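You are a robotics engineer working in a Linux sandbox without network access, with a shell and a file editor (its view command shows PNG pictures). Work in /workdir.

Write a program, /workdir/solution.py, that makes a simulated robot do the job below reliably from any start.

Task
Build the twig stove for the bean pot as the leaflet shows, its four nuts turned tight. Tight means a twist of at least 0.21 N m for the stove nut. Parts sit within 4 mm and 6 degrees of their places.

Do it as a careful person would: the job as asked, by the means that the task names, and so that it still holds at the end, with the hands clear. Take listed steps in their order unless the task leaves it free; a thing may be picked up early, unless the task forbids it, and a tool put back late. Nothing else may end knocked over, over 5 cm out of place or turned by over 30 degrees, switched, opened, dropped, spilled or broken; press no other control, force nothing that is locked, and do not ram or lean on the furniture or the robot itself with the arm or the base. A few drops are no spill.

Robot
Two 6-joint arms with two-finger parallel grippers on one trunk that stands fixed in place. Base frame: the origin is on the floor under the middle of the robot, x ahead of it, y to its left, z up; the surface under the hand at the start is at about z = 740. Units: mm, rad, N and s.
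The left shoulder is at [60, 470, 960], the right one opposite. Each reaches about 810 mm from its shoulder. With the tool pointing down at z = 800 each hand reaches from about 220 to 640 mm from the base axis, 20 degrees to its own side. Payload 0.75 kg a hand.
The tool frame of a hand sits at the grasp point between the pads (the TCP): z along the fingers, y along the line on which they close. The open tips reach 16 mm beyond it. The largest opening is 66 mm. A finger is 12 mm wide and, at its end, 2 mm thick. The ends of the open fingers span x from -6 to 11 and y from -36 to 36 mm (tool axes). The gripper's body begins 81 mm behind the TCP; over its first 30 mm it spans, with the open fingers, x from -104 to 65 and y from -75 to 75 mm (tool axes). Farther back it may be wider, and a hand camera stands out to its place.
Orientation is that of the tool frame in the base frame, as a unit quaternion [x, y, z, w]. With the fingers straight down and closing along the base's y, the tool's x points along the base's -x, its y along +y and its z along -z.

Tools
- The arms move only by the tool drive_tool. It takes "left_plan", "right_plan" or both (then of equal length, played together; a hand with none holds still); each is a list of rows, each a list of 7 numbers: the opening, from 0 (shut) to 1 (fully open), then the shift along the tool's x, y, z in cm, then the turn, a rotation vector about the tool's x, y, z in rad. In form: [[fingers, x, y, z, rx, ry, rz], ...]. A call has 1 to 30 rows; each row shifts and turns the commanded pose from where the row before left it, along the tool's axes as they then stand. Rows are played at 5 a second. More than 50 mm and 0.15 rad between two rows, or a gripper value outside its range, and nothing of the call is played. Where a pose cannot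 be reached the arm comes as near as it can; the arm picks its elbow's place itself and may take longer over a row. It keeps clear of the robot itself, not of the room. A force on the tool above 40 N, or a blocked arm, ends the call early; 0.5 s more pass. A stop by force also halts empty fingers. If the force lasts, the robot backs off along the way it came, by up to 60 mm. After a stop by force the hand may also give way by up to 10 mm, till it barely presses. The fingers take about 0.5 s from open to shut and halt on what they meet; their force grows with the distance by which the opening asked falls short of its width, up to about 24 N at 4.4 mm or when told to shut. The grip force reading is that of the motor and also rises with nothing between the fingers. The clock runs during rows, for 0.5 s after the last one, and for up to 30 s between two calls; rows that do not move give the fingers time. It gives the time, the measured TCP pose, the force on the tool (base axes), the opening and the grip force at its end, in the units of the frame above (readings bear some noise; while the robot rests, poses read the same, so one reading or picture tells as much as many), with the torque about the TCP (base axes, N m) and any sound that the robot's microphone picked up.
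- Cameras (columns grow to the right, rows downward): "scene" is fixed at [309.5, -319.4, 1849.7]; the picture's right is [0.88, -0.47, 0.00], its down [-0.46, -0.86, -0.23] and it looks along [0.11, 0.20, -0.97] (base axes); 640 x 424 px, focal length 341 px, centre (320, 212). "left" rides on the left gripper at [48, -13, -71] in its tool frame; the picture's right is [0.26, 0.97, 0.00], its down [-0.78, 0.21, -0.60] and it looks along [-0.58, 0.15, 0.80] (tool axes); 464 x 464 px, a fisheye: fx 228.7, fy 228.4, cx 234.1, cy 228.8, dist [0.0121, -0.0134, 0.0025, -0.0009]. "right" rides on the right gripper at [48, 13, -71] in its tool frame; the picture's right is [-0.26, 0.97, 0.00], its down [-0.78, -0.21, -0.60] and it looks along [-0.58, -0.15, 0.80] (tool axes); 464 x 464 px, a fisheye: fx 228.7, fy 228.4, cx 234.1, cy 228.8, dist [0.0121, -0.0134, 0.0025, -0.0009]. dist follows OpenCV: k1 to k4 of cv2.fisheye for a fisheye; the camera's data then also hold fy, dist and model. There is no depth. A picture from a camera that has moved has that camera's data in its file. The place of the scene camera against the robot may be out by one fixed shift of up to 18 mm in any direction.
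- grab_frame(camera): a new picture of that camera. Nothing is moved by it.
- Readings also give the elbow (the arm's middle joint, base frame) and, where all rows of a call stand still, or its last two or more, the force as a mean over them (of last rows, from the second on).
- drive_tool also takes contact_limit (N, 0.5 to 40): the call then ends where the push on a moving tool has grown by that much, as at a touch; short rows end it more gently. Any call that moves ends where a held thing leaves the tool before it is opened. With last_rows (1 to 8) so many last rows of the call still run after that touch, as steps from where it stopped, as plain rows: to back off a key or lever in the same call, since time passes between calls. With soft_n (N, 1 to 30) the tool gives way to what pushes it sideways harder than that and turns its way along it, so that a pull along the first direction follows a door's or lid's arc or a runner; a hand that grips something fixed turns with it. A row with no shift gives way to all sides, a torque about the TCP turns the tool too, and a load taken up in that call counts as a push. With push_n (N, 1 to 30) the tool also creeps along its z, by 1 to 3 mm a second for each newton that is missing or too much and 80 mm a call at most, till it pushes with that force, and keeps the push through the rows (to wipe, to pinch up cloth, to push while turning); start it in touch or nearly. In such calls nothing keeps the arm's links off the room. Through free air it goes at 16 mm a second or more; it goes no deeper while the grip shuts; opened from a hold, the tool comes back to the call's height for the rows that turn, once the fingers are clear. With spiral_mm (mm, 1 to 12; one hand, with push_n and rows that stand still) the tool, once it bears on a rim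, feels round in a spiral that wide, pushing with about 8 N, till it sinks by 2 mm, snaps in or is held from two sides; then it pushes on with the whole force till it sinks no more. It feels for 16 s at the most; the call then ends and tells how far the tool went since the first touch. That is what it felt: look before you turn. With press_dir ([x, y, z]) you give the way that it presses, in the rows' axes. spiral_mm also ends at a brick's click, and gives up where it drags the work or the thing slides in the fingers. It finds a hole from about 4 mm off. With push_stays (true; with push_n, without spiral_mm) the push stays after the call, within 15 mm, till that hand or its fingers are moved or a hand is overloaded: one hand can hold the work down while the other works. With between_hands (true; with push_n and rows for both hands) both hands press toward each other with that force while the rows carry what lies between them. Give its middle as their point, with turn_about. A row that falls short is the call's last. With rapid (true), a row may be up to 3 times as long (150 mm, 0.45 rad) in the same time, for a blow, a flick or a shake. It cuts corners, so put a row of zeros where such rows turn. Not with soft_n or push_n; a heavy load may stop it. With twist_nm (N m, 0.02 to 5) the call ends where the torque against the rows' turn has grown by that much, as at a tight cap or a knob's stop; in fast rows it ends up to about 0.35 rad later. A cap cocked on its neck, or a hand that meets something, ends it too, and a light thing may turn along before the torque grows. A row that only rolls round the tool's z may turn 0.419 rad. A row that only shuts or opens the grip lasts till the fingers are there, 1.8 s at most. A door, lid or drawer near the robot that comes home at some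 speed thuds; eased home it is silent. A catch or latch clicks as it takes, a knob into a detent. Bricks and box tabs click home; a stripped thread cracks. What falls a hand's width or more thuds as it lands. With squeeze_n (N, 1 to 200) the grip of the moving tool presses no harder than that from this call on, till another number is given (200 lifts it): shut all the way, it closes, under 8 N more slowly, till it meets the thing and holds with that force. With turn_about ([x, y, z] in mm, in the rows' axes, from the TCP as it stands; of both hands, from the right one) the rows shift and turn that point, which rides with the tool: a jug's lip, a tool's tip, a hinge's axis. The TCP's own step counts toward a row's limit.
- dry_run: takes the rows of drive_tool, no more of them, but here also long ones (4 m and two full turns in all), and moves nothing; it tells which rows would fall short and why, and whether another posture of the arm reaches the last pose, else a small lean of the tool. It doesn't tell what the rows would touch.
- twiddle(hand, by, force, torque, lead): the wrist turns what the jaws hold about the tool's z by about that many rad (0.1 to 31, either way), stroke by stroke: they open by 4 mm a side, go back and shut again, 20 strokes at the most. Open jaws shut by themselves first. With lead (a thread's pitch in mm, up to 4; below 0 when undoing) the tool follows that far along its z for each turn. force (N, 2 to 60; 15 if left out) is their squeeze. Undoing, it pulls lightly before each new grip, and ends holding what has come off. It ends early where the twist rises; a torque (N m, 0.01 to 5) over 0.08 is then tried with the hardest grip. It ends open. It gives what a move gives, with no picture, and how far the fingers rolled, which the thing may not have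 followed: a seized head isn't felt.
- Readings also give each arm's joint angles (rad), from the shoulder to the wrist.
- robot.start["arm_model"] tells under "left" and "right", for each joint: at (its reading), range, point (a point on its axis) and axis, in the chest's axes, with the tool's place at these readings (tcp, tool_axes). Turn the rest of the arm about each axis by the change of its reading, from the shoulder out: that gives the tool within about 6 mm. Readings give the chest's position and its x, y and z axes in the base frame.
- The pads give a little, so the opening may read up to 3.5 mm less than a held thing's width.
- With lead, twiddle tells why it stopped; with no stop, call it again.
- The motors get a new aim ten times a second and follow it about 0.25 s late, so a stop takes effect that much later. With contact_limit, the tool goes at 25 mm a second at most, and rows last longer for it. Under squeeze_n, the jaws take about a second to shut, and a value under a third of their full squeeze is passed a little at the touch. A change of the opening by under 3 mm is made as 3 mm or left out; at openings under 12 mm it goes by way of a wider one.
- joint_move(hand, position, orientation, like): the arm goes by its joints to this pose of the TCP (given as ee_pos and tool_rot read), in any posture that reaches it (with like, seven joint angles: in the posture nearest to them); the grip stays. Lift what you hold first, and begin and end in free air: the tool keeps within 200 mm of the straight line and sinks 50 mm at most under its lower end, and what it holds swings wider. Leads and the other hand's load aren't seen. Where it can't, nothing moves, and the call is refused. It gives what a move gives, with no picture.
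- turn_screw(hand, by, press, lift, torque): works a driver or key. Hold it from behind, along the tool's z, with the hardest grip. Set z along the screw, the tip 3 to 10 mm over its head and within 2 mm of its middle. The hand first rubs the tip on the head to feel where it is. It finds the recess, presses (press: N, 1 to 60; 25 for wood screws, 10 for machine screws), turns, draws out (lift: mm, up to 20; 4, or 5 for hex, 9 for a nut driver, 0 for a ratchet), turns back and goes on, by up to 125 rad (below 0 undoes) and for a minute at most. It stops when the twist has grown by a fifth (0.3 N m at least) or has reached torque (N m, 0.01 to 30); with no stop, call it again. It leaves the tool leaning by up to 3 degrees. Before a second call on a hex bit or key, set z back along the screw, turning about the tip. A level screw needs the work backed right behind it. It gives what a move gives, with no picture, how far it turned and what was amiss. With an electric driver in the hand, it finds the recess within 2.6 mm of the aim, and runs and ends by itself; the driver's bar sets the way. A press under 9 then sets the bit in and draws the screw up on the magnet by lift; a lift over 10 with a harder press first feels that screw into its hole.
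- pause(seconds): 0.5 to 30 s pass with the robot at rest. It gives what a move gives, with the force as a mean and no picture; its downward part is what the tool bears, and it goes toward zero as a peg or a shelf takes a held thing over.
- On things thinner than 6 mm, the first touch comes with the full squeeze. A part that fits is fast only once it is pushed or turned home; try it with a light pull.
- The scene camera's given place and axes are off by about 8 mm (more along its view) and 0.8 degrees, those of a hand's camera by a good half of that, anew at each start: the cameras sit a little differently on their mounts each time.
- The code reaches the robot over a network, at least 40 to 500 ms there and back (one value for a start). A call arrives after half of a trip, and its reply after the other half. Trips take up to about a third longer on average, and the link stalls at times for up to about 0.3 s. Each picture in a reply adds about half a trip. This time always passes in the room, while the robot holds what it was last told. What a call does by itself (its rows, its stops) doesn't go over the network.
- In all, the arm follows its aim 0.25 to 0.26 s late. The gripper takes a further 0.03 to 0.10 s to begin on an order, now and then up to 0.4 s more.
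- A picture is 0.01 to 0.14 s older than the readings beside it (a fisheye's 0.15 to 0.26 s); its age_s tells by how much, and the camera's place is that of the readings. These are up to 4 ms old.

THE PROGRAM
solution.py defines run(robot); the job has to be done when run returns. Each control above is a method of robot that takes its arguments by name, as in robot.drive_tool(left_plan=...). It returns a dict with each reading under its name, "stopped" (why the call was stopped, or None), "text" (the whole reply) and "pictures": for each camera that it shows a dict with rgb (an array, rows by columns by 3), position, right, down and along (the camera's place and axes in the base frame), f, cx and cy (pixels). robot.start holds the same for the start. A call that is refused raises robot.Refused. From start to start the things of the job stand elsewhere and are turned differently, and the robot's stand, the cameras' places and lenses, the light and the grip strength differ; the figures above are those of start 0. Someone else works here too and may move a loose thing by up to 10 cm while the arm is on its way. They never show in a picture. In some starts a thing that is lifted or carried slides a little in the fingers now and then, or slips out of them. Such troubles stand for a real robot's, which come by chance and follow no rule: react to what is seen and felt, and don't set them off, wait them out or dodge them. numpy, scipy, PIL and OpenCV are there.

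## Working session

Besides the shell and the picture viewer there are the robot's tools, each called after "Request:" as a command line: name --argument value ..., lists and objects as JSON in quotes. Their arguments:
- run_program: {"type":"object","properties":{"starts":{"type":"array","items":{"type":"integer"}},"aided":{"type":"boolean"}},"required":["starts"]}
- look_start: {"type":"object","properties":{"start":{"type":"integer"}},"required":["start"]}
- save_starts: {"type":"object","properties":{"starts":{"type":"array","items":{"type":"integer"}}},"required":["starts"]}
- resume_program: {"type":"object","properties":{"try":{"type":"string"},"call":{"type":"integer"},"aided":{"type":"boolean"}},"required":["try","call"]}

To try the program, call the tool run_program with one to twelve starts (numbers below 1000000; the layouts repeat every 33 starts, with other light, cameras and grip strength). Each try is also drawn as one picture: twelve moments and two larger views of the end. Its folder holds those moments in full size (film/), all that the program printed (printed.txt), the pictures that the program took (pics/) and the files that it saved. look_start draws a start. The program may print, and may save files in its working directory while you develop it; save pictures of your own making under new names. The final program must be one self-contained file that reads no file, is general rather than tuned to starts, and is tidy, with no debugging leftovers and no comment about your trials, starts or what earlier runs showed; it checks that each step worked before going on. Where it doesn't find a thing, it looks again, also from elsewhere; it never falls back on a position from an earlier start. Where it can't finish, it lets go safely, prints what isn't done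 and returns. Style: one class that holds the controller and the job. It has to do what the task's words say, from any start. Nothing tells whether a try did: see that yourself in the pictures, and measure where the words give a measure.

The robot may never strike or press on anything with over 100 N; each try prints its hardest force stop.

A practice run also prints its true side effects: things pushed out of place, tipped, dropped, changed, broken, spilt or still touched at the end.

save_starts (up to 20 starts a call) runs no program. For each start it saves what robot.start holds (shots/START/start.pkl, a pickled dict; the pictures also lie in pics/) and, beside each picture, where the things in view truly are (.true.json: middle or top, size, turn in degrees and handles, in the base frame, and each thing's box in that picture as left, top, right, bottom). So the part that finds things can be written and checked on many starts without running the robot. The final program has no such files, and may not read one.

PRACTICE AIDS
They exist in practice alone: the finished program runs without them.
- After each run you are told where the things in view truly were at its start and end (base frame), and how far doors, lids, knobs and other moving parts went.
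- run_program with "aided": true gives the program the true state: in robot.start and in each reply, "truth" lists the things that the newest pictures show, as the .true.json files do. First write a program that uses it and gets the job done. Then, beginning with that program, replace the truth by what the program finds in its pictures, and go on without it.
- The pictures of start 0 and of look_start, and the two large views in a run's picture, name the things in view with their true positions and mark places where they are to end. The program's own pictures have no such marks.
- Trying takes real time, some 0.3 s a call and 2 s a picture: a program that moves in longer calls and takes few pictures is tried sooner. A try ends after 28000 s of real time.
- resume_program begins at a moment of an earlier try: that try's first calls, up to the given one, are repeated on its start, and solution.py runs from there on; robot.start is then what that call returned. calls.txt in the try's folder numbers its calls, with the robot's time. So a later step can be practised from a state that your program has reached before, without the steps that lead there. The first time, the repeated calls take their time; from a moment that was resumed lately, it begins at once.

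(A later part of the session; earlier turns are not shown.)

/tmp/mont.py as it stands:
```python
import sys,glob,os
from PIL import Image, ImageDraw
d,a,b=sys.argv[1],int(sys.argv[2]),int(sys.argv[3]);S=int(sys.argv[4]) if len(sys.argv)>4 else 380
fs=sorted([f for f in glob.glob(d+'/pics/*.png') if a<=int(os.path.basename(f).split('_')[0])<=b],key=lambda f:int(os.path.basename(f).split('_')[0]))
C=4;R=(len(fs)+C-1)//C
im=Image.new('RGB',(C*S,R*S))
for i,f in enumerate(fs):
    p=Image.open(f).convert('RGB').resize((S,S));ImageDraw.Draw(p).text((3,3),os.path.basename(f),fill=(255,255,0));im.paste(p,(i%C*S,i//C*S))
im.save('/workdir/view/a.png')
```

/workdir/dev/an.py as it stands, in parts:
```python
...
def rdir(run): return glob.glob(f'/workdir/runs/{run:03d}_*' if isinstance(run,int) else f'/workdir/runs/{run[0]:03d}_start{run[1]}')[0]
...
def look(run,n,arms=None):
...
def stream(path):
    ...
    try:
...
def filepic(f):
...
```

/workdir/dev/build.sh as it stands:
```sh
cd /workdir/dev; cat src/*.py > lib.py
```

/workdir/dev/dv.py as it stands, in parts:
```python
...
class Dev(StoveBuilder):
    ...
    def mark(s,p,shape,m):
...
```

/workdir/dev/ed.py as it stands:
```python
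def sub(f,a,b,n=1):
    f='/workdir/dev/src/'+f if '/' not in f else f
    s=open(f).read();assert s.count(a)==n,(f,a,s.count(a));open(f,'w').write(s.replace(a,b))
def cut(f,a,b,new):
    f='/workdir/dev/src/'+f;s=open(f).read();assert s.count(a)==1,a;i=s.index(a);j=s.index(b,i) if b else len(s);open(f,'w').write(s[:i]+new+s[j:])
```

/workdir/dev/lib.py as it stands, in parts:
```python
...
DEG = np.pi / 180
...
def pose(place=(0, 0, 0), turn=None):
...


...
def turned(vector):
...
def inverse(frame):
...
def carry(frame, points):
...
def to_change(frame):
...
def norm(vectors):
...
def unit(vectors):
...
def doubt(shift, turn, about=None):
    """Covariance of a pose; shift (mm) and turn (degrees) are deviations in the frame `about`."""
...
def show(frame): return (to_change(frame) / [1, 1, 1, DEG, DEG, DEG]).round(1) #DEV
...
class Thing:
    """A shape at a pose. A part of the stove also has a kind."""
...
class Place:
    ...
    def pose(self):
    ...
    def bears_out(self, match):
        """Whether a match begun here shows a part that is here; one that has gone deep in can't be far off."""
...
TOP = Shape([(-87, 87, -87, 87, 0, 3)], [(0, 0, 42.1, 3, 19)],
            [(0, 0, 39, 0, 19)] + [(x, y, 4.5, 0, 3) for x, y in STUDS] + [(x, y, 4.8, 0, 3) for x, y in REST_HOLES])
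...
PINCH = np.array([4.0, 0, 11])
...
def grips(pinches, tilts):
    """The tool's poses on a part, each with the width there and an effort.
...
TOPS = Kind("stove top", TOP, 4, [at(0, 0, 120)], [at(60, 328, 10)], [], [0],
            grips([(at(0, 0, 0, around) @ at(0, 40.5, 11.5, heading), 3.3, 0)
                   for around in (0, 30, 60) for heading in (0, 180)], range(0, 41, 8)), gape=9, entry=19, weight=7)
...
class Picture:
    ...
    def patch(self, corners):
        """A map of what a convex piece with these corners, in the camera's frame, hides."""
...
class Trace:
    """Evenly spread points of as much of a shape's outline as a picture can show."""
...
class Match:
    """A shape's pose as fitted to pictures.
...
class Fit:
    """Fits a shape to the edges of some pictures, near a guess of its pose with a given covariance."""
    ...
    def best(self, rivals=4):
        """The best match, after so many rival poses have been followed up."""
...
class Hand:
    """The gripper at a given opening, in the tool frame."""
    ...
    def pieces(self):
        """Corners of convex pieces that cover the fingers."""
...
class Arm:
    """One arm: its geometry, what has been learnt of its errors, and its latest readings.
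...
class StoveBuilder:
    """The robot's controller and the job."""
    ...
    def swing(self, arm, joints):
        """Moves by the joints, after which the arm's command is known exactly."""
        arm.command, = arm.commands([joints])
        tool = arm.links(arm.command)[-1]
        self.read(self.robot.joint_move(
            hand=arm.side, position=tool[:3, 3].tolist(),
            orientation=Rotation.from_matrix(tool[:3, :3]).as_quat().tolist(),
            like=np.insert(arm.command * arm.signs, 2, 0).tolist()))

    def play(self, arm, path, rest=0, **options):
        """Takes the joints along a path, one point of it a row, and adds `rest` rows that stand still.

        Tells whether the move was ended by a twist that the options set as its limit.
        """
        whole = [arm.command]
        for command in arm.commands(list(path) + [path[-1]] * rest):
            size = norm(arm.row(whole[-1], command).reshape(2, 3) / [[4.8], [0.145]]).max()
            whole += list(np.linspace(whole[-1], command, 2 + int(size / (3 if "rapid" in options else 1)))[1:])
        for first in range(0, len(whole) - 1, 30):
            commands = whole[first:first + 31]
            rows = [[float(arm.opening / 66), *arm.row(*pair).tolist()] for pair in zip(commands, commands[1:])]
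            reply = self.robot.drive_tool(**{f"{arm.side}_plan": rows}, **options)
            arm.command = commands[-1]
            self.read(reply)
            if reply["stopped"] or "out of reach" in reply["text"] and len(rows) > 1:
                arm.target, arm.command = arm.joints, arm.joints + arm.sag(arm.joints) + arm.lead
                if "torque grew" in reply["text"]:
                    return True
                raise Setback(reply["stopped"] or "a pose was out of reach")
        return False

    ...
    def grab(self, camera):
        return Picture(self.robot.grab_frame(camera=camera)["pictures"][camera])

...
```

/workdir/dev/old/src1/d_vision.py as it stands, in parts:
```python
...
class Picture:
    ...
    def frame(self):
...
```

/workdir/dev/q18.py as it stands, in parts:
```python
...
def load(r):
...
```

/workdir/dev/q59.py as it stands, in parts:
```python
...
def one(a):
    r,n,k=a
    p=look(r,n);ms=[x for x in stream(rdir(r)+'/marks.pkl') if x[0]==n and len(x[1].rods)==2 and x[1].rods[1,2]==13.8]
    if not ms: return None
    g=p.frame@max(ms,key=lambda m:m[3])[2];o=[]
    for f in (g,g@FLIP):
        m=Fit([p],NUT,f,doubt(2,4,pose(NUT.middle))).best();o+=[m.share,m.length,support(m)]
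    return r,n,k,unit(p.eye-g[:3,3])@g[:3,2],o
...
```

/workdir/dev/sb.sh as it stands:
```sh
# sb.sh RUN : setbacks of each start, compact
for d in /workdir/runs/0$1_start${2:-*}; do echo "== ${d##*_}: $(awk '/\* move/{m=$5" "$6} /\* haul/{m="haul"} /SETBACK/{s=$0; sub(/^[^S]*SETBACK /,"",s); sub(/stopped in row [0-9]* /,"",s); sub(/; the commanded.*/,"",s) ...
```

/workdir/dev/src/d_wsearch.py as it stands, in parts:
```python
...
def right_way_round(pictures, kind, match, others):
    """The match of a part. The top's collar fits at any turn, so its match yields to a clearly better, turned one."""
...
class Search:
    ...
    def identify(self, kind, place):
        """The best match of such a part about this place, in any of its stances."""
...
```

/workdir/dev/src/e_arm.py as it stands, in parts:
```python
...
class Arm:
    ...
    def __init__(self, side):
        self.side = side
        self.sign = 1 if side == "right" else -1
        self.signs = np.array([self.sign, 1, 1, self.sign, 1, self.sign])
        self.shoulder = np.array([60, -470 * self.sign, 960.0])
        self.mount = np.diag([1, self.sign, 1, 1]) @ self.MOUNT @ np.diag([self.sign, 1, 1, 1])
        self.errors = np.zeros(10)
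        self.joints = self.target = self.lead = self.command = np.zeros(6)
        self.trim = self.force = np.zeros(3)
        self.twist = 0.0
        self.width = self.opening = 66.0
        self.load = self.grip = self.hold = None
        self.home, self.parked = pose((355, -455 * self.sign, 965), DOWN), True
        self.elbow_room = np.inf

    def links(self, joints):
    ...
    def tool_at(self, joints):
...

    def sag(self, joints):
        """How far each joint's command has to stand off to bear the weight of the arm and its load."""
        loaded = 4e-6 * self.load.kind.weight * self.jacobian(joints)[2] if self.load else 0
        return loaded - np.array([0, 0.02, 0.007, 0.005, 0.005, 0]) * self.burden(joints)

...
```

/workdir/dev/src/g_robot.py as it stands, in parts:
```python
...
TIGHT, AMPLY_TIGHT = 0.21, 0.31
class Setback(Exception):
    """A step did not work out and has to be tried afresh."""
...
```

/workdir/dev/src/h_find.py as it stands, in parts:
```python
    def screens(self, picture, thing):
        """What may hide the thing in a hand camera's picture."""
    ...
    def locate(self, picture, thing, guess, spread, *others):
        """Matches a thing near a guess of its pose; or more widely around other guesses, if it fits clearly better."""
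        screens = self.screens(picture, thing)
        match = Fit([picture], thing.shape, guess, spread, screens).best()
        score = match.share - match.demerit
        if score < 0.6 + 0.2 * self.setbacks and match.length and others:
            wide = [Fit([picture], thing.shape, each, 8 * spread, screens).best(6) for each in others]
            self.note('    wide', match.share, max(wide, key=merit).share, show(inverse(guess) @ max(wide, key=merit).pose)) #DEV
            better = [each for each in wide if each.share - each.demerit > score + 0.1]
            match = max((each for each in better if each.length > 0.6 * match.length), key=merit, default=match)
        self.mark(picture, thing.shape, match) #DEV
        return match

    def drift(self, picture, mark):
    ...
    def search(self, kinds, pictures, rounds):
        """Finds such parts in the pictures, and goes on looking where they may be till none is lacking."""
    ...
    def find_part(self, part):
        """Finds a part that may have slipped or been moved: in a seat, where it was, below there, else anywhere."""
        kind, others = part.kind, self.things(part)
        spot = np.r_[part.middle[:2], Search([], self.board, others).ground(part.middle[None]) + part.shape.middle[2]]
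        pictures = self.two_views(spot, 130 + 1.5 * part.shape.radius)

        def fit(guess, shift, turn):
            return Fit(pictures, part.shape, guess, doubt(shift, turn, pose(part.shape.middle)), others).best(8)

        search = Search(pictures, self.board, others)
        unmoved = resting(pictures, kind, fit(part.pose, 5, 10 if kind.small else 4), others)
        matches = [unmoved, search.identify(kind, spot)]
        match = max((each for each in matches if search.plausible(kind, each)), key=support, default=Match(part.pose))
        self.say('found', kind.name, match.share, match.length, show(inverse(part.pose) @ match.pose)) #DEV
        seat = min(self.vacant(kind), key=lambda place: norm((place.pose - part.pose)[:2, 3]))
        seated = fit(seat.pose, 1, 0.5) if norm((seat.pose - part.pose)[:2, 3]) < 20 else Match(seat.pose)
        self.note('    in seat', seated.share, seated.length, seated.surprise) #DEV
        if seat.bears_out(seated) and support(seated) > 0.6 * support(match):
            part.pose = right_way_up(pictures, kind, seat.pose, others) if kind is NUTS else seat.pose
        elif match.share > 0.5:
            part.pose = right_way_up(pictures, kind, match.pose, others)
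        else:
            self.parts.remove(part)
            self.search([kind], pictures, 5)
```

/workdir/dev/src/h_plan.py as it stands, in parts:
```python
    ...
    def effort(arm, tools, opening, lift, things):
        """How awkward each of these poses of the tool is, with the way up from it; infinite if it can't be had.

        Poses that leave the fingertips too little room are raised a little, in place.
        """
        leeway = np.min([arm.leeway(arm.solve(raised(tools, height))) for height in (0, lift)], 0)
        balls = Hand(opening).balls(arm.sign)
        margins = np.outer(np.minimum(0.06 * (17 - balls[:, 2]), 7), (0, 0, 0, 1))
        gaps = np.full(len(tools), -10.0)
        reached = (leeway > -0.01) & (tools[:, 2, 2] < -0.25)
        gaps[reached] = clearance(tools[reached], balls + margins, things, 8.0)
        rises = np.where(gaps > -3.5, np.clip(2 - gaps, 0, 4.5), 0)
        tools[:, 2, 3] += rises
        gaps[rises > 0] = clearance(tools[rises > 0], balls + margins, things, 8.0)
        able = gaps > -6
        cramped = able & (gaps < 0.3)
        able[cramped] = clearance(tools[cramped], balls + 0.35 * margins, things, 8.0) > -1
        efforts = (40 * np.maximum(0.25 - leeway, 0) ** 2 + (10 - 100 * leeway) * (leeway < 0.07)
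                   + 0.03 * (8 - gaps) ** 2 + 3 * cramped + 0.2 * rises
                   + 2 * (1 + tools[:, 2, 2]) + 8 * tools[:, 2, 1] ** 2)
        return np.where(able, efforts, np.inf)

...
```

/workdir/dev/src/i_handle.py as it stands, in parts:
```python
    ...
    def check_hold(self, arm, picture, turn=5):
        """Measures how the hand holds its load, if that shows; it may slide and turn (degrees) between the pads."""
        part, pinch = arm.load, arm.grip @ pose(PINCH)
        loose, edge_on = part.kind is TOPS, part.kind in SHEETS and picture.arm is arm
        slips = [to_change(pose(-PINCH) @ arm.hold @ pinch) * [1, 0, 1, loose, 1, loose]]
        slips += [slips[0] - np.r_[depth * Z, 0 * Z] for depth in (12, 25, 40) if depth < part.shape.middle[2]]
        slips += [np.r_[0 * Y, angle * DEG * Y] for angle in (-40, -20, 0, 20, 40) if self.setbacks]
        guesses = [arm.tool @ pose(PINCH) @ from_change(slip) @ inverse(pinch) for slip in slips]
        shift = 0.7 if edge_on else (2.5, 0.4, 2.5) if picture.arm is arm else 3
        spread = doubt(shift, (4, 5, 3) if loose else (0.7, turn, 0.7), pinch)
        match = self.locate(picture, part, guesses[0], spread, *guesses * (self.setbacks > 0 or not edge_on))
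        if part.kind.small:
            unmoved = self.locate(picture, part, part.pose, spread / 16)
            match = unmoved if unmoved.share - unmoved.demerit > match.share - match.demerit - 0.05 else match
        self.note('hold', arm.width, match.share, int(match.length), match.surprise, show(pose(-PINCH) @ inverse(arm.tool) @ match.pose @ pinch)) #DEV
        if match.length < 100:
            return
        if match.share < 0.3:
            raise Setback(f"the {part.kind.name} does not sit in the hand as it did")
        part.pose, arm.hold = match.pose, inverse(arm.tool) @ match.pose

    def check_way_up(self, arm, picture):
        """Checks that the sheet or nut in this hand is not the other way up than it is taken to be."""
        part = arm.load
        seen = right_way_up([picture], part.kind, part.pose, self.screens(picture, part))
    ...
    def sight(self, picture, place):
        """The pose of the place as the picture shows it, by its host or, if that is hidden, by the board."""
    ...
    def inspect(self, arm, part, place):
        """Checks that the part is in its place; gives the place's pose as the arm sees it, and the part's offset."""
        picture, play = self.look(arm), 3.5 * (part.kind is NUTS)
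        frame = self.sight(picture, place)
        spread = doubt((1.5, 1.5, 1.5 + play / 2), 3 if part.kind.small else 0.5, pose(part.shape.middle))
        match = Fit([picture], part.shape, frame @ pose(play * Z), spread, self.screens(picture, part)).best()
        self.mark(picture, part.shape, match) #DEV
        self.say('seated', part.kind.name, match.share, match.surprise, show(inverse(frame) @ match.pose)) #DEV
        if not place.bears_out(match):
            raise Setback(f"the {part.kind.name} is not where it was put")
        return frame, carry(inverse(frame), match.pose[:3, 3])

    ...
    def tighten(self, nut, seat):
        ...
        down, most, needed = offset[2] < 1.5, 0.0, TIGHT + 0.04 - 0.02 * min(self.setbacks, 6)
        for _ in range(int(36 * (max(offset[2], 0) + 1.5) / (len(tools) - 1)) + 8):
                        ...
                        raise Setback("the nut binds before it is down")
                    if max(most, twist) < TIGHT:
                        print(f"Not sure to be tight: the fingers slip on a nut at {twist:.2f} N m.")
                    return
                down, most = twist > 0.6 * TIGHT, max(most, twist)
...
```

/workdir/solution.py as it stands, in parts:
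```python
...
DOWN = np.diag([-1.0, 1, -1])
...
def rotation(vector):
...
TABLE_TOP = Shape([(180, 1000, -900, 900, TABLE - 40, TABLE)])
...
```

```bash
cd /workdir/dev; cat > /tmp/e.py <<'EOF'
from ed import sub, cut
sub('h_find.py', """        self.mark(picture, thing.shape, match) #DEV
        return match
""", """        self.mark(picture, thing.shape, match) #DEV
        return match if thing.fitted else right_way_round([picture], thing.kind, match, screens)
""")
sub('h_find.py', "        matches = [unmoved, search.identify(kind, spot)]", "        matches = [right_way_round(pictures, kind, unmoved, others), search.identify(kind, spot)]")
sub('i_handle.py', """        part.pose, arm.hold = match.pose, inverse(arm.tool) @ match.pose
""", """        part.pose, arm.hold = match.pose, inverse(arm.tool) @ match.pose
        if loose:
            before, now = (unit(carry(grip, PINCH) * [1, 1, 0]) for grip in (arm.grip, inverse(arm.hold)))
            arm.grip = turned(np.cross(before, now)) @ arm.grip
""")
sub('i_handle.py', '''        """Measures how the hand holds its load, if that shows; it may slide and turn (degrees) between the pads."""
''', '''        """Measures how the hand holds its load, if that shows; it may slide and turn (degrees) between the pads.

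        The top sits more loosely, and the grip may wander along its collar.
        """
''')
sub('i_handle.py', """        frame = self.sight(picture, place)
        spread = doubt((1.5, 1.5, 1.5 + play / 2)""", """        frame, screens = self.sight(picture, place), self.screens(picture, part)
        spread = doubt((1.5, 1.5, 1.5 + play / 2)""")
sub('i_handle.py', "frame @ pose(play * Z), spread, self.screens(picture, part)).best()", "frame @ pose(play * Z), spread, screens).best()")
sub('i_handle.py', "        if not place.bears_out(match):\n", "        if not place.bears_out(match) or right_way_round([picture], part.kind, match, screens) is not match:\n")
EOF
python - < /tmp/e.py; sh build.sh; cat > /tmp/e.py <<'EOF'
from an import *
import time
def fp(n,width):
    p=filepic(f'/workdir/runs/068_start200/pics/{n}_left.png');a=Arm('left')
    s=filepic('/workdir/runs/068_start200/pics/000_left.png');s.frame=pose()
    a.mount=inverse(Fit([s],Hand(66),inverse(a.mount),doubt(4.5,0.3,a.mount)).best(8).pose)
    for piece in Hand(width).pieces(): p.clear&=~p.patch(carry(inverse(a.mount),piece))
    return p,p.frame@inverse(a.mount),a
class A: pass
for n,w in ((738,3.3),(742,3.3),(750,3.3),(756,3.3)):
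    p,tool,a=fp(n,w)
    G=TOPS.grips[np.abs(TOPS.grips[:,2,2]+0.914)<0.01]
    ms=[Fit([p],TOP,tool@inverse(g),doubt(4,4)).best() for g in G];best=max(ms,key=lambda m:m.share)
    for err in (0,15,-15,28,-8):
        b=StoveBuilder.__new__(StoveBuilder);b.note=b.say=b.mark=lambda *a:None;b.screens=lambda *a:[];b.setbacks=0
        arm=A();arm.tool=tool;arm.width=3.3;p.arm=arm;arm.load=Thing(TOP,best.pose@turned(Z*err*DEG),TOPS)
        arm.hold=inverse(tool)@arm.load.pose
        pin=carry(inverse(arm.hold),PINCH);g=min((turned(Z*k*DEG)@g for g in G for k in range(0,360,2)),key=lambda g:norm(to_change(arm.hold@g)/[1,1,1,.02,.02,.02]));arm.grip=g
        o=[]
        for _ in range(2):
            t=time.time();b.check_hold(arm,p);o.append('%s %.1fs'%(show(inverse(best.pose)@arm.load.pose).round(1),time.time()-t))
        print(n,err,*o)
# normal runs: no false rivals
for st in (132,137,149,151,152,155,161,163,164):
    r=(66,st);o=[]
    for n,shape,fr,share in stream(rdir(r)+'/marks.pkl'):
        if len(shape.bores)==9 and len(o)<9:
            try: p=look(r,n)
            except Exception: continue
            m=Match(p.frame@fr,share,1);m.length=Trace(p,TOP,m.pose,[],900).length
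            if share>0: o.append('%.2f%s'%(share,'' if right_way_round([p],TOPS,m,[]) is m else '!!'))
    print(st,*o)
EOF
python - < /tmp/e.py
```

```text
738 0 [ 0. -0. -0.  0.  0. -0.] 0.1s [ 0. -0. -0. -0.  0.  0.] 0.1s
738 15 [ 0. -0. -0. -0. -0. -0.] 0.1s [ 0. -0. -0. -0.  0. -0.] 0.1s
738 -15 [-0.  0. -0. -0. -0.  0.] 0.1s [ 0. -0. -0. -0.  0.  0.] 0.1s
738 28 [ 0. -0. -0. -0. -0. -0.] 0.1s [ 0. -0. -0.  0.  0. -0.] 0.1s
738 -8 [ 0.  0. -0. -0.  0. -0.] 0.1s [ 0. -0. -0. -0.  0.  0.] 0.1s
742 0 [0. 0. 0. 0. 0. 0.] 0.1s [0. 0. 0. 0. 0. 0.] 0.1s
742 15 [ 0.  0. -0. -0. -0.  0.] 0.1s [0. 0. 0. 0. 0. 0.] 0.1s
742 -15 [ 0. -0.  0.  0.  0. -0.] 0.1s [0. 0. 0. 0. 0. 0.] 0.1s
742 28 [-0.  0. -0. -0. -0. -0.] 0.1s [0. 0. 0. 0. 0. 0.] 0.1s
742 -8 [ 0.  0.  0.  0.  0. -0.] 0.1s [0. 0. 0. 0. 0. 0.] 0.1s
750 0 [ 0. -0. -0.  0.  0.  0.] 0.1s [ 0. -0. -0.  0.  0.  0.] 0.1s
750 15 [-0. -0. -0. -0. -0.  0.] 0.1s [ 0. -0. -0.  0.  0.  0.] 0.1s
750 -15 [ 0. -0. -0. -0.  0.  0.] 0.1s [ 0. -0. -0.  0.  0.  0.] 0.1s
750 28 [-0. -0. -0. -0. -0.  0.] 0.1s [ 0. -0. -0.  0.  0.  0.] 0.1s
750 -8 [ 0. -0. -0. -0.  0. -0.] 0.1s [ 0. -0. -0.  0.  0.  0.] 0.1s
756 0 [ 0. -0.  0.  0.  0. -0.] 0.1s [ 0. -0.  0.  0.  0. -0.] 0.1s
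756 15 [ 0.  0. -0. -0. -0. -0.] 0.1s [ 0. -0.  0.  0.  0. -0.] 0.1s
756 -15 [ 0. -0.  0.  0.  0. -0.] 0.1s [ 0. -0.  0.  0.  0. -0.] 0.1s
756 28 [ 0.  0.  0. -0. -0. -0.] 0.1s [ 0. -0.  0.  0.  0. -0.] 0.1s
756 -8 [ 0. -0.  0.  0.  0. -0.] 0.1s [ 0. -0.  0.  0.  0. -0.] 0.1s
132 0.75 0.77 0.79 0.78 0.75 0.74 0.74 0.81 0.82
137 0.80 0.79 0.82 0.82 0.79 0.79 0.78 0.80 0.80
149 0.72 0.77 0.75 0.76 0.73 0.72 0.75 0.68 0.69
151 0.77 0.78 0.81 0.80 0.79 0.78 0.75 0.79 0.81
152 0.67 0.72 0.75 0.74 0.70 0.72 0.69 0.64 0.65
155 0.76 0.77 0.76 0.76 0.74 0.76 0.73 0.74 0.75
161 0.77 0.80 0.85 0.83 0.76 0.79 0.80 0.86 0.86
163 0.75 0.76 0.81 0.82 0.79 0.78 0.75 0.81 0.80
164 0.74 0.77 0.79 0.78 0.77 0.78 0.79 0.73 0.72
```

```bash
cd /workdir/runs/068_start206; n=$(ls pics | grep png | awk -F_ '{print $1+0}' | sort -n | tail -24 | head -1); echo $n; python /tmp/mont.py /workdir/runs/068_start206 $n 5000 300; tail -110 calls.txt | awk '{printf "%s | ", $0} END {print ""}' | sed 's/drive_tool/D/g; s/grab_frame/G/g; s/joint_move/J/g; s/ s / /g'
```

```text
983
913 1913.9 D | 914 1915.3 D | 915 1917.9 D | 916 1918.9 J | 917 1919.9 J | 918 1922.1 D | 919 1922.5 G | 920 1923.7 J | 921 1926.9 D | 922 1927.1 G | 923 1936.0 J | 924 1940.9 D | 925 1942.3 D | 926 1944.8 D | 927 1945.8 J | 928 1946.8 J | 929 1949.4 D | 930 1949.6 G | 931 1950.9 J | 932 1954.1 D | 933 1954.4 G | 934 1963.0 J | 935 1968.5 D | 936 1969.8 D | 937 1972.4 D | 938 1973.3 J | 939 1974.3 J | 940 1977.9 D | 941 1978.2 G | 942 1979.4 J | 943 1983.0 D | 944 1983.2 G | 945 1991.7 J | 946 1996.6 D | 947 1998.0 D | 948 2000.5 D | 949 2001.5 J | 950 2002.6 J | 951 2006.6 D | 952 2006.8 G | 953 2008.0 J | 954 2011.6 D | 955 2011.9 G | 956 2020.3 J | 957 2025.2 D | 958 2026.7 D | 959 2029.2 D | 960 2030.2 J | 961 2031.2 J | 962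 2033.4 D | 963 2033.6 G | 964 2034.8 J | 965 2041.0 D | 966 2041.3 G | 967 2049.8 J | 968 2056.7 D | 969 2058.7 D | 970 2058.9 G | 971 2060.9 D | 972 2063.1 D | 973 2064.3 D | 974 2069.7 D | 975 2069.9 G | 976 2071.4 J | 977 2077.3 D | 978 2077.6 G | 979 2079.5 D | 980 2080.5 D | 981 2080.8 G | 982 2082.0 D | 983 2082.9 D | 984 2083.9 D | 985 2084.9 D | 986 2085.2 G | 987 2086.5 D | 988 2089.1 D | 989 2090.1 J | 990 2094.3 D | 991 2094.6 G | 992 2095.9 J | 993 2099.5 D | 994 2099.7 G | 995 2107.9 J | 996 2111.3 D | 997 2111.6 G | 998 2112.7 D | 999 2114.9 D | 1000 2116.5 D | 1001 2118.7 D | 1002 2119.0 G | 1003 2120.4 J | 1004 2127.8 D | 1005 2131.2 D | 1006 2131.4 G | 1007 2134.3 D | 1008 2134.6 G | 1009 2136.2 D | 1010 2137.1 D | 1011 2138.1 D | 1012 2139.2 D | 1013 2140.2 D | 1014 2141.1 D | 1015 2141.4 G | 1016 2143.9 D | 1017 2145.0 D | 1018 2145.2 G | 1019 2146.7 D | 1020 2149.2 D | 1021 2149.5 G | 1022 2155.1 D | 
```

View /workdir/view/a.png

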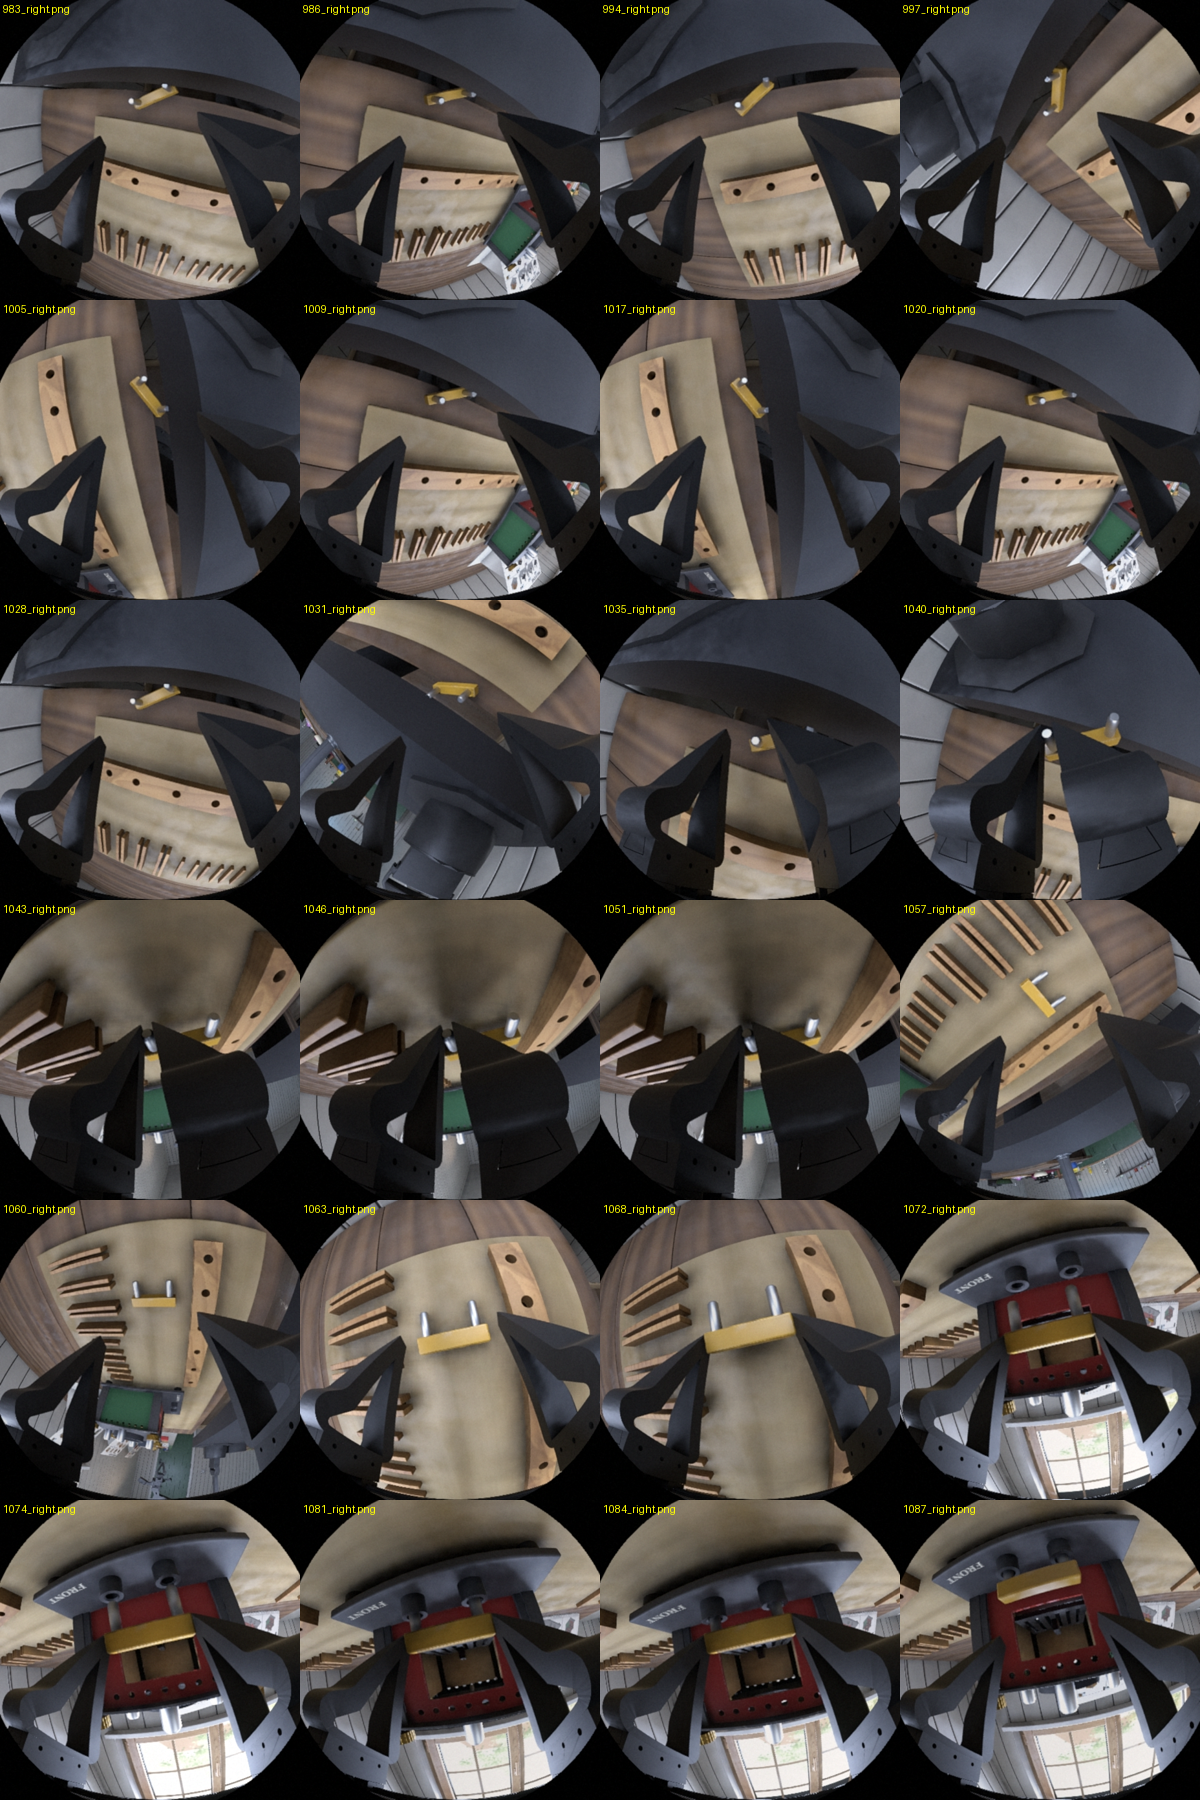

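```bash
cd /workdir/runs; for d in 05*_* 06*_*; do f=$d/printed.txt; [ -f $f ] || continue; c=$(grep -c "pose was out of reach" $f); t=$(grep -c "Setback" $f); [ $c -gt 0 ] && echo $d reach=$c all=$t; done; echo; cat 06[3-8]*_*/printed.txt | sed 's/row [0-9]*//; s/at [0-9]* N//' | cut -c1-90 | sort | uniq -c | sort -rn | head -40
```

```text
068_start202 reach=1 all=7
068_start206 reach=6 all=10

     10 Setback: stopped in  (right hand): the force on the tool passed its limit  (the readings a
     10 Setback: stopped in  (right hand): the arm was blocked; the commanded pose is now the meas
      9 The stove is built.
      7 Setback: a pose was out of reach
      6 Setback: the stove wall has slid in the fingers
      4 Setback: the nut does not get tight
      3 []
      3 Setback: stopped in  (right hand): the held thing left the tool; the commanded pose is now
      3 Setback: stopped in  (left hand): the held thing left the tool; the commanded pose is now 
      2 Setback: the fire grate is not where it was
      2 Setback: stopped in  (left hand): the arm was blocked; the commanded pose is now the measu
      1 ValueError: cannot convert float NaN to integer
      1 Traceback (most recent call last):
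      1 Setback: the twig bar is not where it was
      1 Setback: the stove nut is not where it was put
      1 Setback: the stove is not where it was
      1 Setback: the stove front has slid in the fingers
      1 Setback: the pot rest has slid in the fingers
      1 Setback: the fire brick is not where it was
      1 Setback: the fingers did not get the nut on its stud
      1 Setback: stopped in  (left hand): the force on the tool passed its limit  (the readings ar
      1 Setback: no hand can take the twig bar to its place
      1 Setback: no hand can take the pot rest to its place
      1 Not fitted: stove nut, stove nut, pot rest, pot rest, pot rest, pot rest, twig bar.
      1 /workdir/dev/lib.py:1199: RuntimeWarning: invalid value encountered in sqrt
      1   excess = norm(wrists[:, :2]) - np.sqrt(reach ** 2 - wrists[:, 2] ** 2)
      1   File "solution.py", line 8, in run
      1   File "<frozen runpy>", line 88, in _run_code
      1   File "<frozen runpy>", line 203, in _run_module_as_main
      1   File "/workdir/dev/lib.py", line 2371, in build
      1   File "/workdir/dev/lib.py", line 2344, in persist
      1   File "/workdir/dev/lib.py", line 2331, in recover
      1   File "/workdir/dev/lib.py", line 2057, in let_go
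      1   File "/workdir/dev/lib.py", line 2047, in withdraw
      1   File "/workdir/dev/lib.py", line 1400, in pace
      1     ~~~~~~~~~~~~~^^^^^
      1     ~~~~~~~~~~~~^^^^^^^^^^^^^^^^
      1     ~~~~~~~~~~~~^^
      1     ~~~~~~~~~~~^^^^^
```

View /workdir/runs/068_start207/film.png

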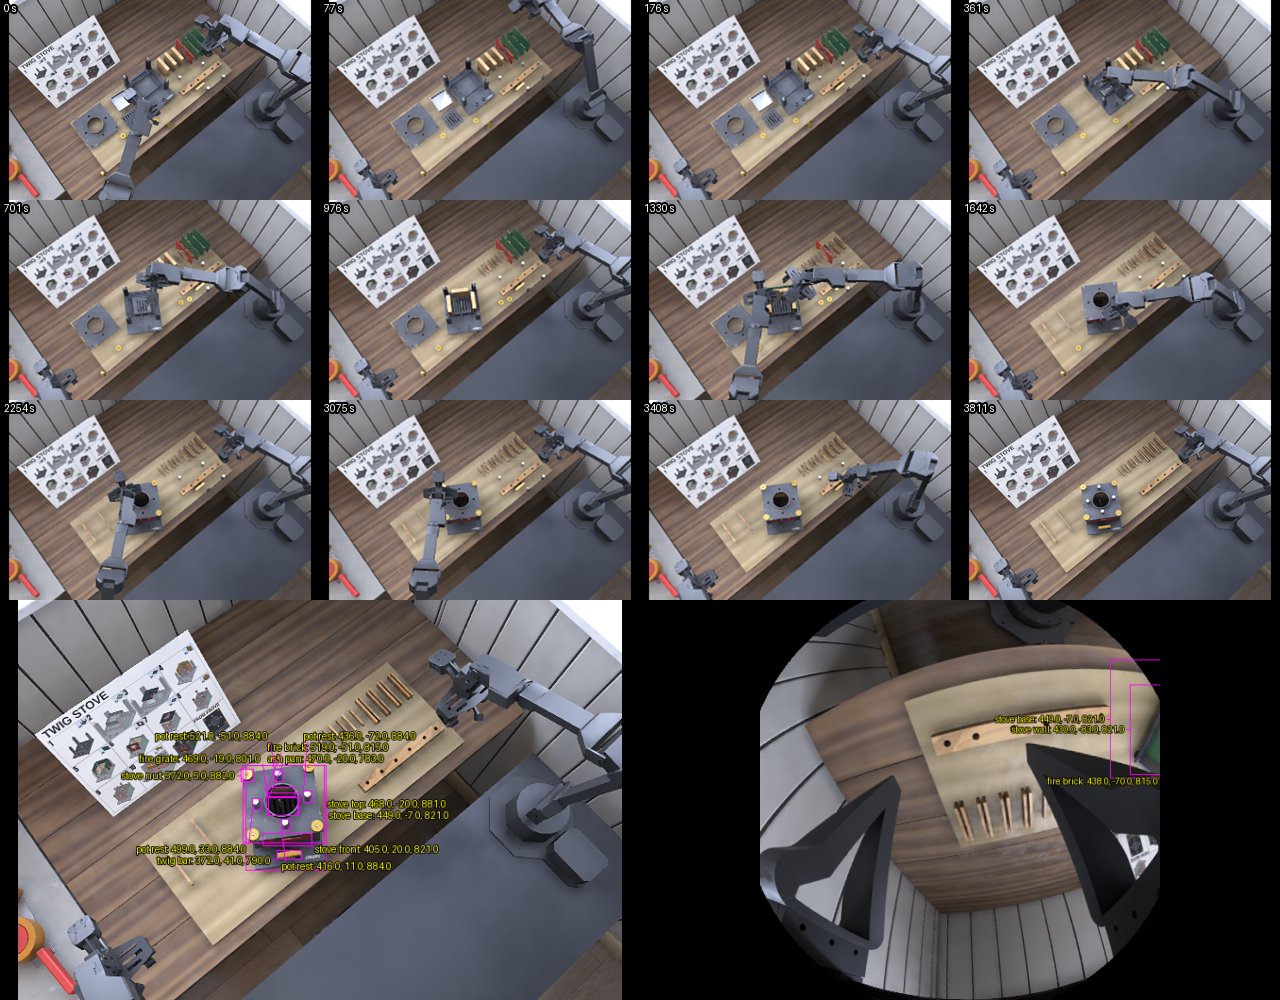

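```bash
cd /workdir/runs; for d in 04*_* 05*_* 06*_*; do f=$d/log.txt; [ -f $f ] || continue; c=$(grep -c "SETBACK.*pose was out of reach" $f); t=$(grep -c "SETBACK" $f); [ $c -gt 0 ] && echo $d reach=$c all=$t; done; ls -d 0[456]*_*/log.txt | wc -l; grep -h "TEXT.*out of reach" 0[3456]*_*/log.txt | cut -c1-260 | sed 's/^\[[0-9 ]*\] //; s/[0-9.]\+/N/g' | sort | uniq -c | sort -rn | head; cd ../dev; grep -n -A22 "def play" src/g_robot.py | tail -14; grep -n -A12 "    def fly" src/g_robot.py
```

```text
044_start36 reach=1 all=8
046_start37 reach=1 all=11
051_start43 reach=1 all=13
052_start37 reach=2 all=13
053_start70 reach=1 all=13
055_start103 reach=1 all=5
058_start107 reach=1 all=13
063_start129 reach=1 all=2
063_start74 reach=1 all=2
064_start115 reach=3 all=8
94
      4 TEXT right hand out of reach, approached as far as the arm can: row N (row N: the arm would meet the robot's body; short by N mm and N rad) / stops so far: N
      3 TEXT right hand out of reach, approached as far as the arm can: row N (row N: the arm would meet the robot's body; short by N mm and N rad)
      3 TEXT left hand out of reach, approached as far as the arm can: row N (row N: the arm can't take that pose from this posture; short by N mm and N rad) / stops so far: N
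      2 TEXT right hand out of reach, approached as far as the arm can: row N (row N: the arm can't take that pose from this posture; short by N mm and N rad)
      1 TEXT right hand out of reach, approached as far as the arm can: row N (row N: the arm would meet the robot's body; short by N mm and N rad) / stops so far: N, the hardest at N N
      1 TEXT right hand out of reach, approached as far as the arm can: row N (row N: the arm would meet the other arm; short by N mm and N rad)
      1 TEXT right hand out of reach, approached as far as the arm can: row N (row N: the arm is stretched; short by N mm and N rad) / stops so far: N, the hardest at N N
66-        for first in range(0, len(whole) - 1, 30):
67-            commands = whole[first:first + 31]
68-            rows = [[float(arm.opening / 66), *arm.row(*pair).tolist()] for pair in zip(commands, commands[1:])]
69-            reply = self.robot.drive_tool(**{f"{arm.side}_plan": rows}, **options)
70-            arm.command = commands[-1]
71-            self.read(reply)
72-            if reply["stopped"] or "out of reach" in reply["text"] and len(rows) > 1:
73-                arm.target, arm.command = arm.joints, arm.joints + arm.sag(arm.joints) + arm.lead
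74-                if "torque grew" in reply["text"]:
75-                    return True
76-                raise Setback(reply["stopped"] or "a pose was out of reach")
77-        return False
78-
79-    @staticmethod
133:    def fly(self, arm, tool, opening=None, rest=1):
134-        """Takes the tool to a pose over the top of everything."""
135-        other = self.other(arm)
136-        arm.opening = arm.opening if opening is None else opening
137-        legs = self.route(arm, arm.solve(arm.leaned(tool)), self.things() + ([] if other.parked else other.bulk()))
138-        path = np.vstack([self.pace(arm, leg, stride) for leg, stride in zip(legs, (30, 42, 25)) if len(leg) > 1])
139-        arm.parked = False
140-        self.play(arm, path, rest)
141-        arm.trim = np.clip(0.5 * (arm.tool_at(arm.target) - arm.tool)[:3, 3], -5, 5)
142-
143-    def travel(self, arm, tool, opening=None):
144-        """Takes the tool to a pose, after the other arm has made way."""
145-        self.park(self.other(arm))
```

```bash
cd /workdir/dev; cat > /tmp/e.py <<'EOF'
from ed import sub, cut
sub('e_arm.py', "        self.elbow_room = np.inf\n", "        self.elbow_room, self.refused = np.inf, []\n")
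sub('e_arm.py', "    def sag(self, joints):\n", '''    def distrust(self, tools):
        """For each of these poses of the tool, about how many like it have proved to be out of reach."""
        scales = np.array([0.6, 0.6, 0.6, 70])
        return sum(np.exp(-(((tools - refused) / scales) ** 2).sum((1, 2))) for refused in self.refused)

    def sag(self, joints):
''')
sub('g_robot.py', """                    return True
                raise Setback(reply["stopped"] or "a pose was out of reach")""", """                    return True
                if not reply["stopped"]:
                    arm.refused.append(arm.tool_at(path[-1]))
                raise Setback(reply["stopped"] or "a pose was out of reach")""")
sub('h_plan.py', "+ 8 * tools[:, 2, 1] ** 2)", "+ 8 * tools[:, 2, 1] ** 2 + 7 * arm.distrust(tools))")
sub('i_handle.py', """                    if max(most, twist) < TIGHT:
                        print(f"Not sure to be tight: the fingers slip on a nut at {twist:.2f} N m.")
""", """                    most = max(most, twist)
                    print(f"A nut is {'tight' if most >= TIGHT else 'not sure to be tight'} at {most:.2f} N m.")
""")
EOF
python - < /tmp/e.py; sh build.sh; sh mk.sh; diff old/solution_068.py ../solution.py; cat > /tmp/e.py <<'EOF'
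from an import *
a=Arm('right');t=np.array([pose((300,-300,800),DOWN),pose((300,-300,828),DOWN),pose((300,-300,828),rotation(Y*.17)@DOWN),pose((300,-300,828),rotation(Z*.52)@DOWN)])
print(a.distrust(t));a.refused.append(t[0]);print(a.distrust(t),a.distrust(t[:0]))
print(StoveBuilder.effort(a,t.copy(),30,20,[Thing(TABLE_TOP,pose())]))
EOF
python - < /tmp/e.py; timeout 200 python q18.py 33 42 45 61
```

```text
  2423  16292 131979 /workdir/solution.py
0
901a902,911
> def right_way_round(pictures, kind, match, others):
>     """The match of a part. The top's collar fits at any turn, so its match yields to a clearly better, turned one."""
>     if kind is not TOPS or not match.length:
>         return match
>     stances = [match.pose @ turned(Z * angle * DEG) for angle in range(-45, 45, 3)]
>     _, guess = scan(pictures, TOP, stances, grid(-1, 1, -1, 1, 1), others, 300)[0]
>     rival = Fit(pictures, TOP, guess, doubt(1.5, (1, 1, 2)), others).best(2)
>     return rival if rival.share > match.share + 0.15 and rival.length > 0.6 * match.length else match
> 
> 
1151c1161
<         self.elbow_room = np.inf
---
>         self.elbow_room, self.refused = np.inf, []
1244a1255,1259
>     def distrust(self, tools):
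>         """For each of these poses of the tool, about how many like it have proved to be out of reach."""
>         scales = np.array([0.6, 0.6, 0.6, 70])
>         return sum(np.exp(-(((tools - refused) / scales) ** 2).sum((1, 2))) for refused in self.refused)
> 
1423a1439,1440
>                 if not reply["stopped"]:
>                     arm.refused.append(arm.tool_at(path[-1]))
1626c1643
<         return match
---
>         return match if thing.fitted else right_way_round([picture], thing.kind, match, screens)
1706c1723
<         matches = [unmoved, search.identify(kind, spot)]
---
>         matches = [right_way_round(pictures, kind, unmoved, others), search.identify(kind, spot)]
1740c1757
<                    + 2 * (1 + tools[:, 2, 2]) + 8 * tools[:, 2, 1] ** 2)
---
>                    + 2 * (1 + tools[:, 2, 2]) + 8 * tools[:, 2, 1] ** 2 + 7 * arm.distrust(tools))
1908c1925,1928
<         """Measures how the hand holds its load, if that shows; it may slide and turn (degrees) between the pads."""
---
>         """Measures how the hand holds its load, if that shows; it may slide and turn (degrees) between the pads.
> 
>         The top sits more loosely, and the grip may wander along its collar.
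>         """
1925a1946,1948
>         if loose:
>             before, now = (unit(carry(grip, PINCH) * [1, 1, 0]) for grip in (arm.grip, inverse(arm.hold)))
>             arm.grip = turned(np.cross(before, now)) @ arm.grip
1948c1971
<         frame = self.sight(picture, place)
---
>         frame, screens = self.sight(picture, place), self.screens(picture, part)
1950,1951c1973,1974
<         match = Fit([picture], part.shape, frame @ pose(play * Z), spread, self.screens(picture, part)).best()
<         if not place.bears_out(match):
---
>         match = Fit([picture], part.shape, frame @ pose(play * Z), spread, screens).best()
>         if not place.bears_out(match) or right_way_round([picture], part.kind, match, screens) is not match:
2192,2193c2215,2216
<                     if max(most, twist) < TIGHT:
<                         print(f"Not sure to be tight: the fingers slip on a nut at {twist:.2f} N m.")
---
>                     most = max(most, twist)
>                     print(f"A nut is {'tight' if most >= TIGHT else 'not sure to be tight'} at {most:.2f} N m.")
0
[1.   0.85 0.73 0.2 ] []
[7.   5.97 5.11 1.37]
33 DRAGl[-47.  17.]>[443. -50.  -2.][0. 0.] Tl1[24 -0.24 0.23] t29 t29 27s
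42 DRAGr[-48. 132.]>[474. -25. -28.][29.  0.] Tl1[24 -0.07 0.23] t29 t29 t29 t6 33s
45 Tl1[24 -0.43 0.24] t29 t29 Yr10~ 25s
61 DRAGl[-89.  16.]>[489.  37.  -0.][44.  0.] Br9~ Tl1[32 -0.07 0.10] t29 t29 t8 32s
```

```bash
cd /workdir/dev; cp -r src old/src_073; cp /workdir/solution.py old/solution_073.py
```

```text
(no output)
```

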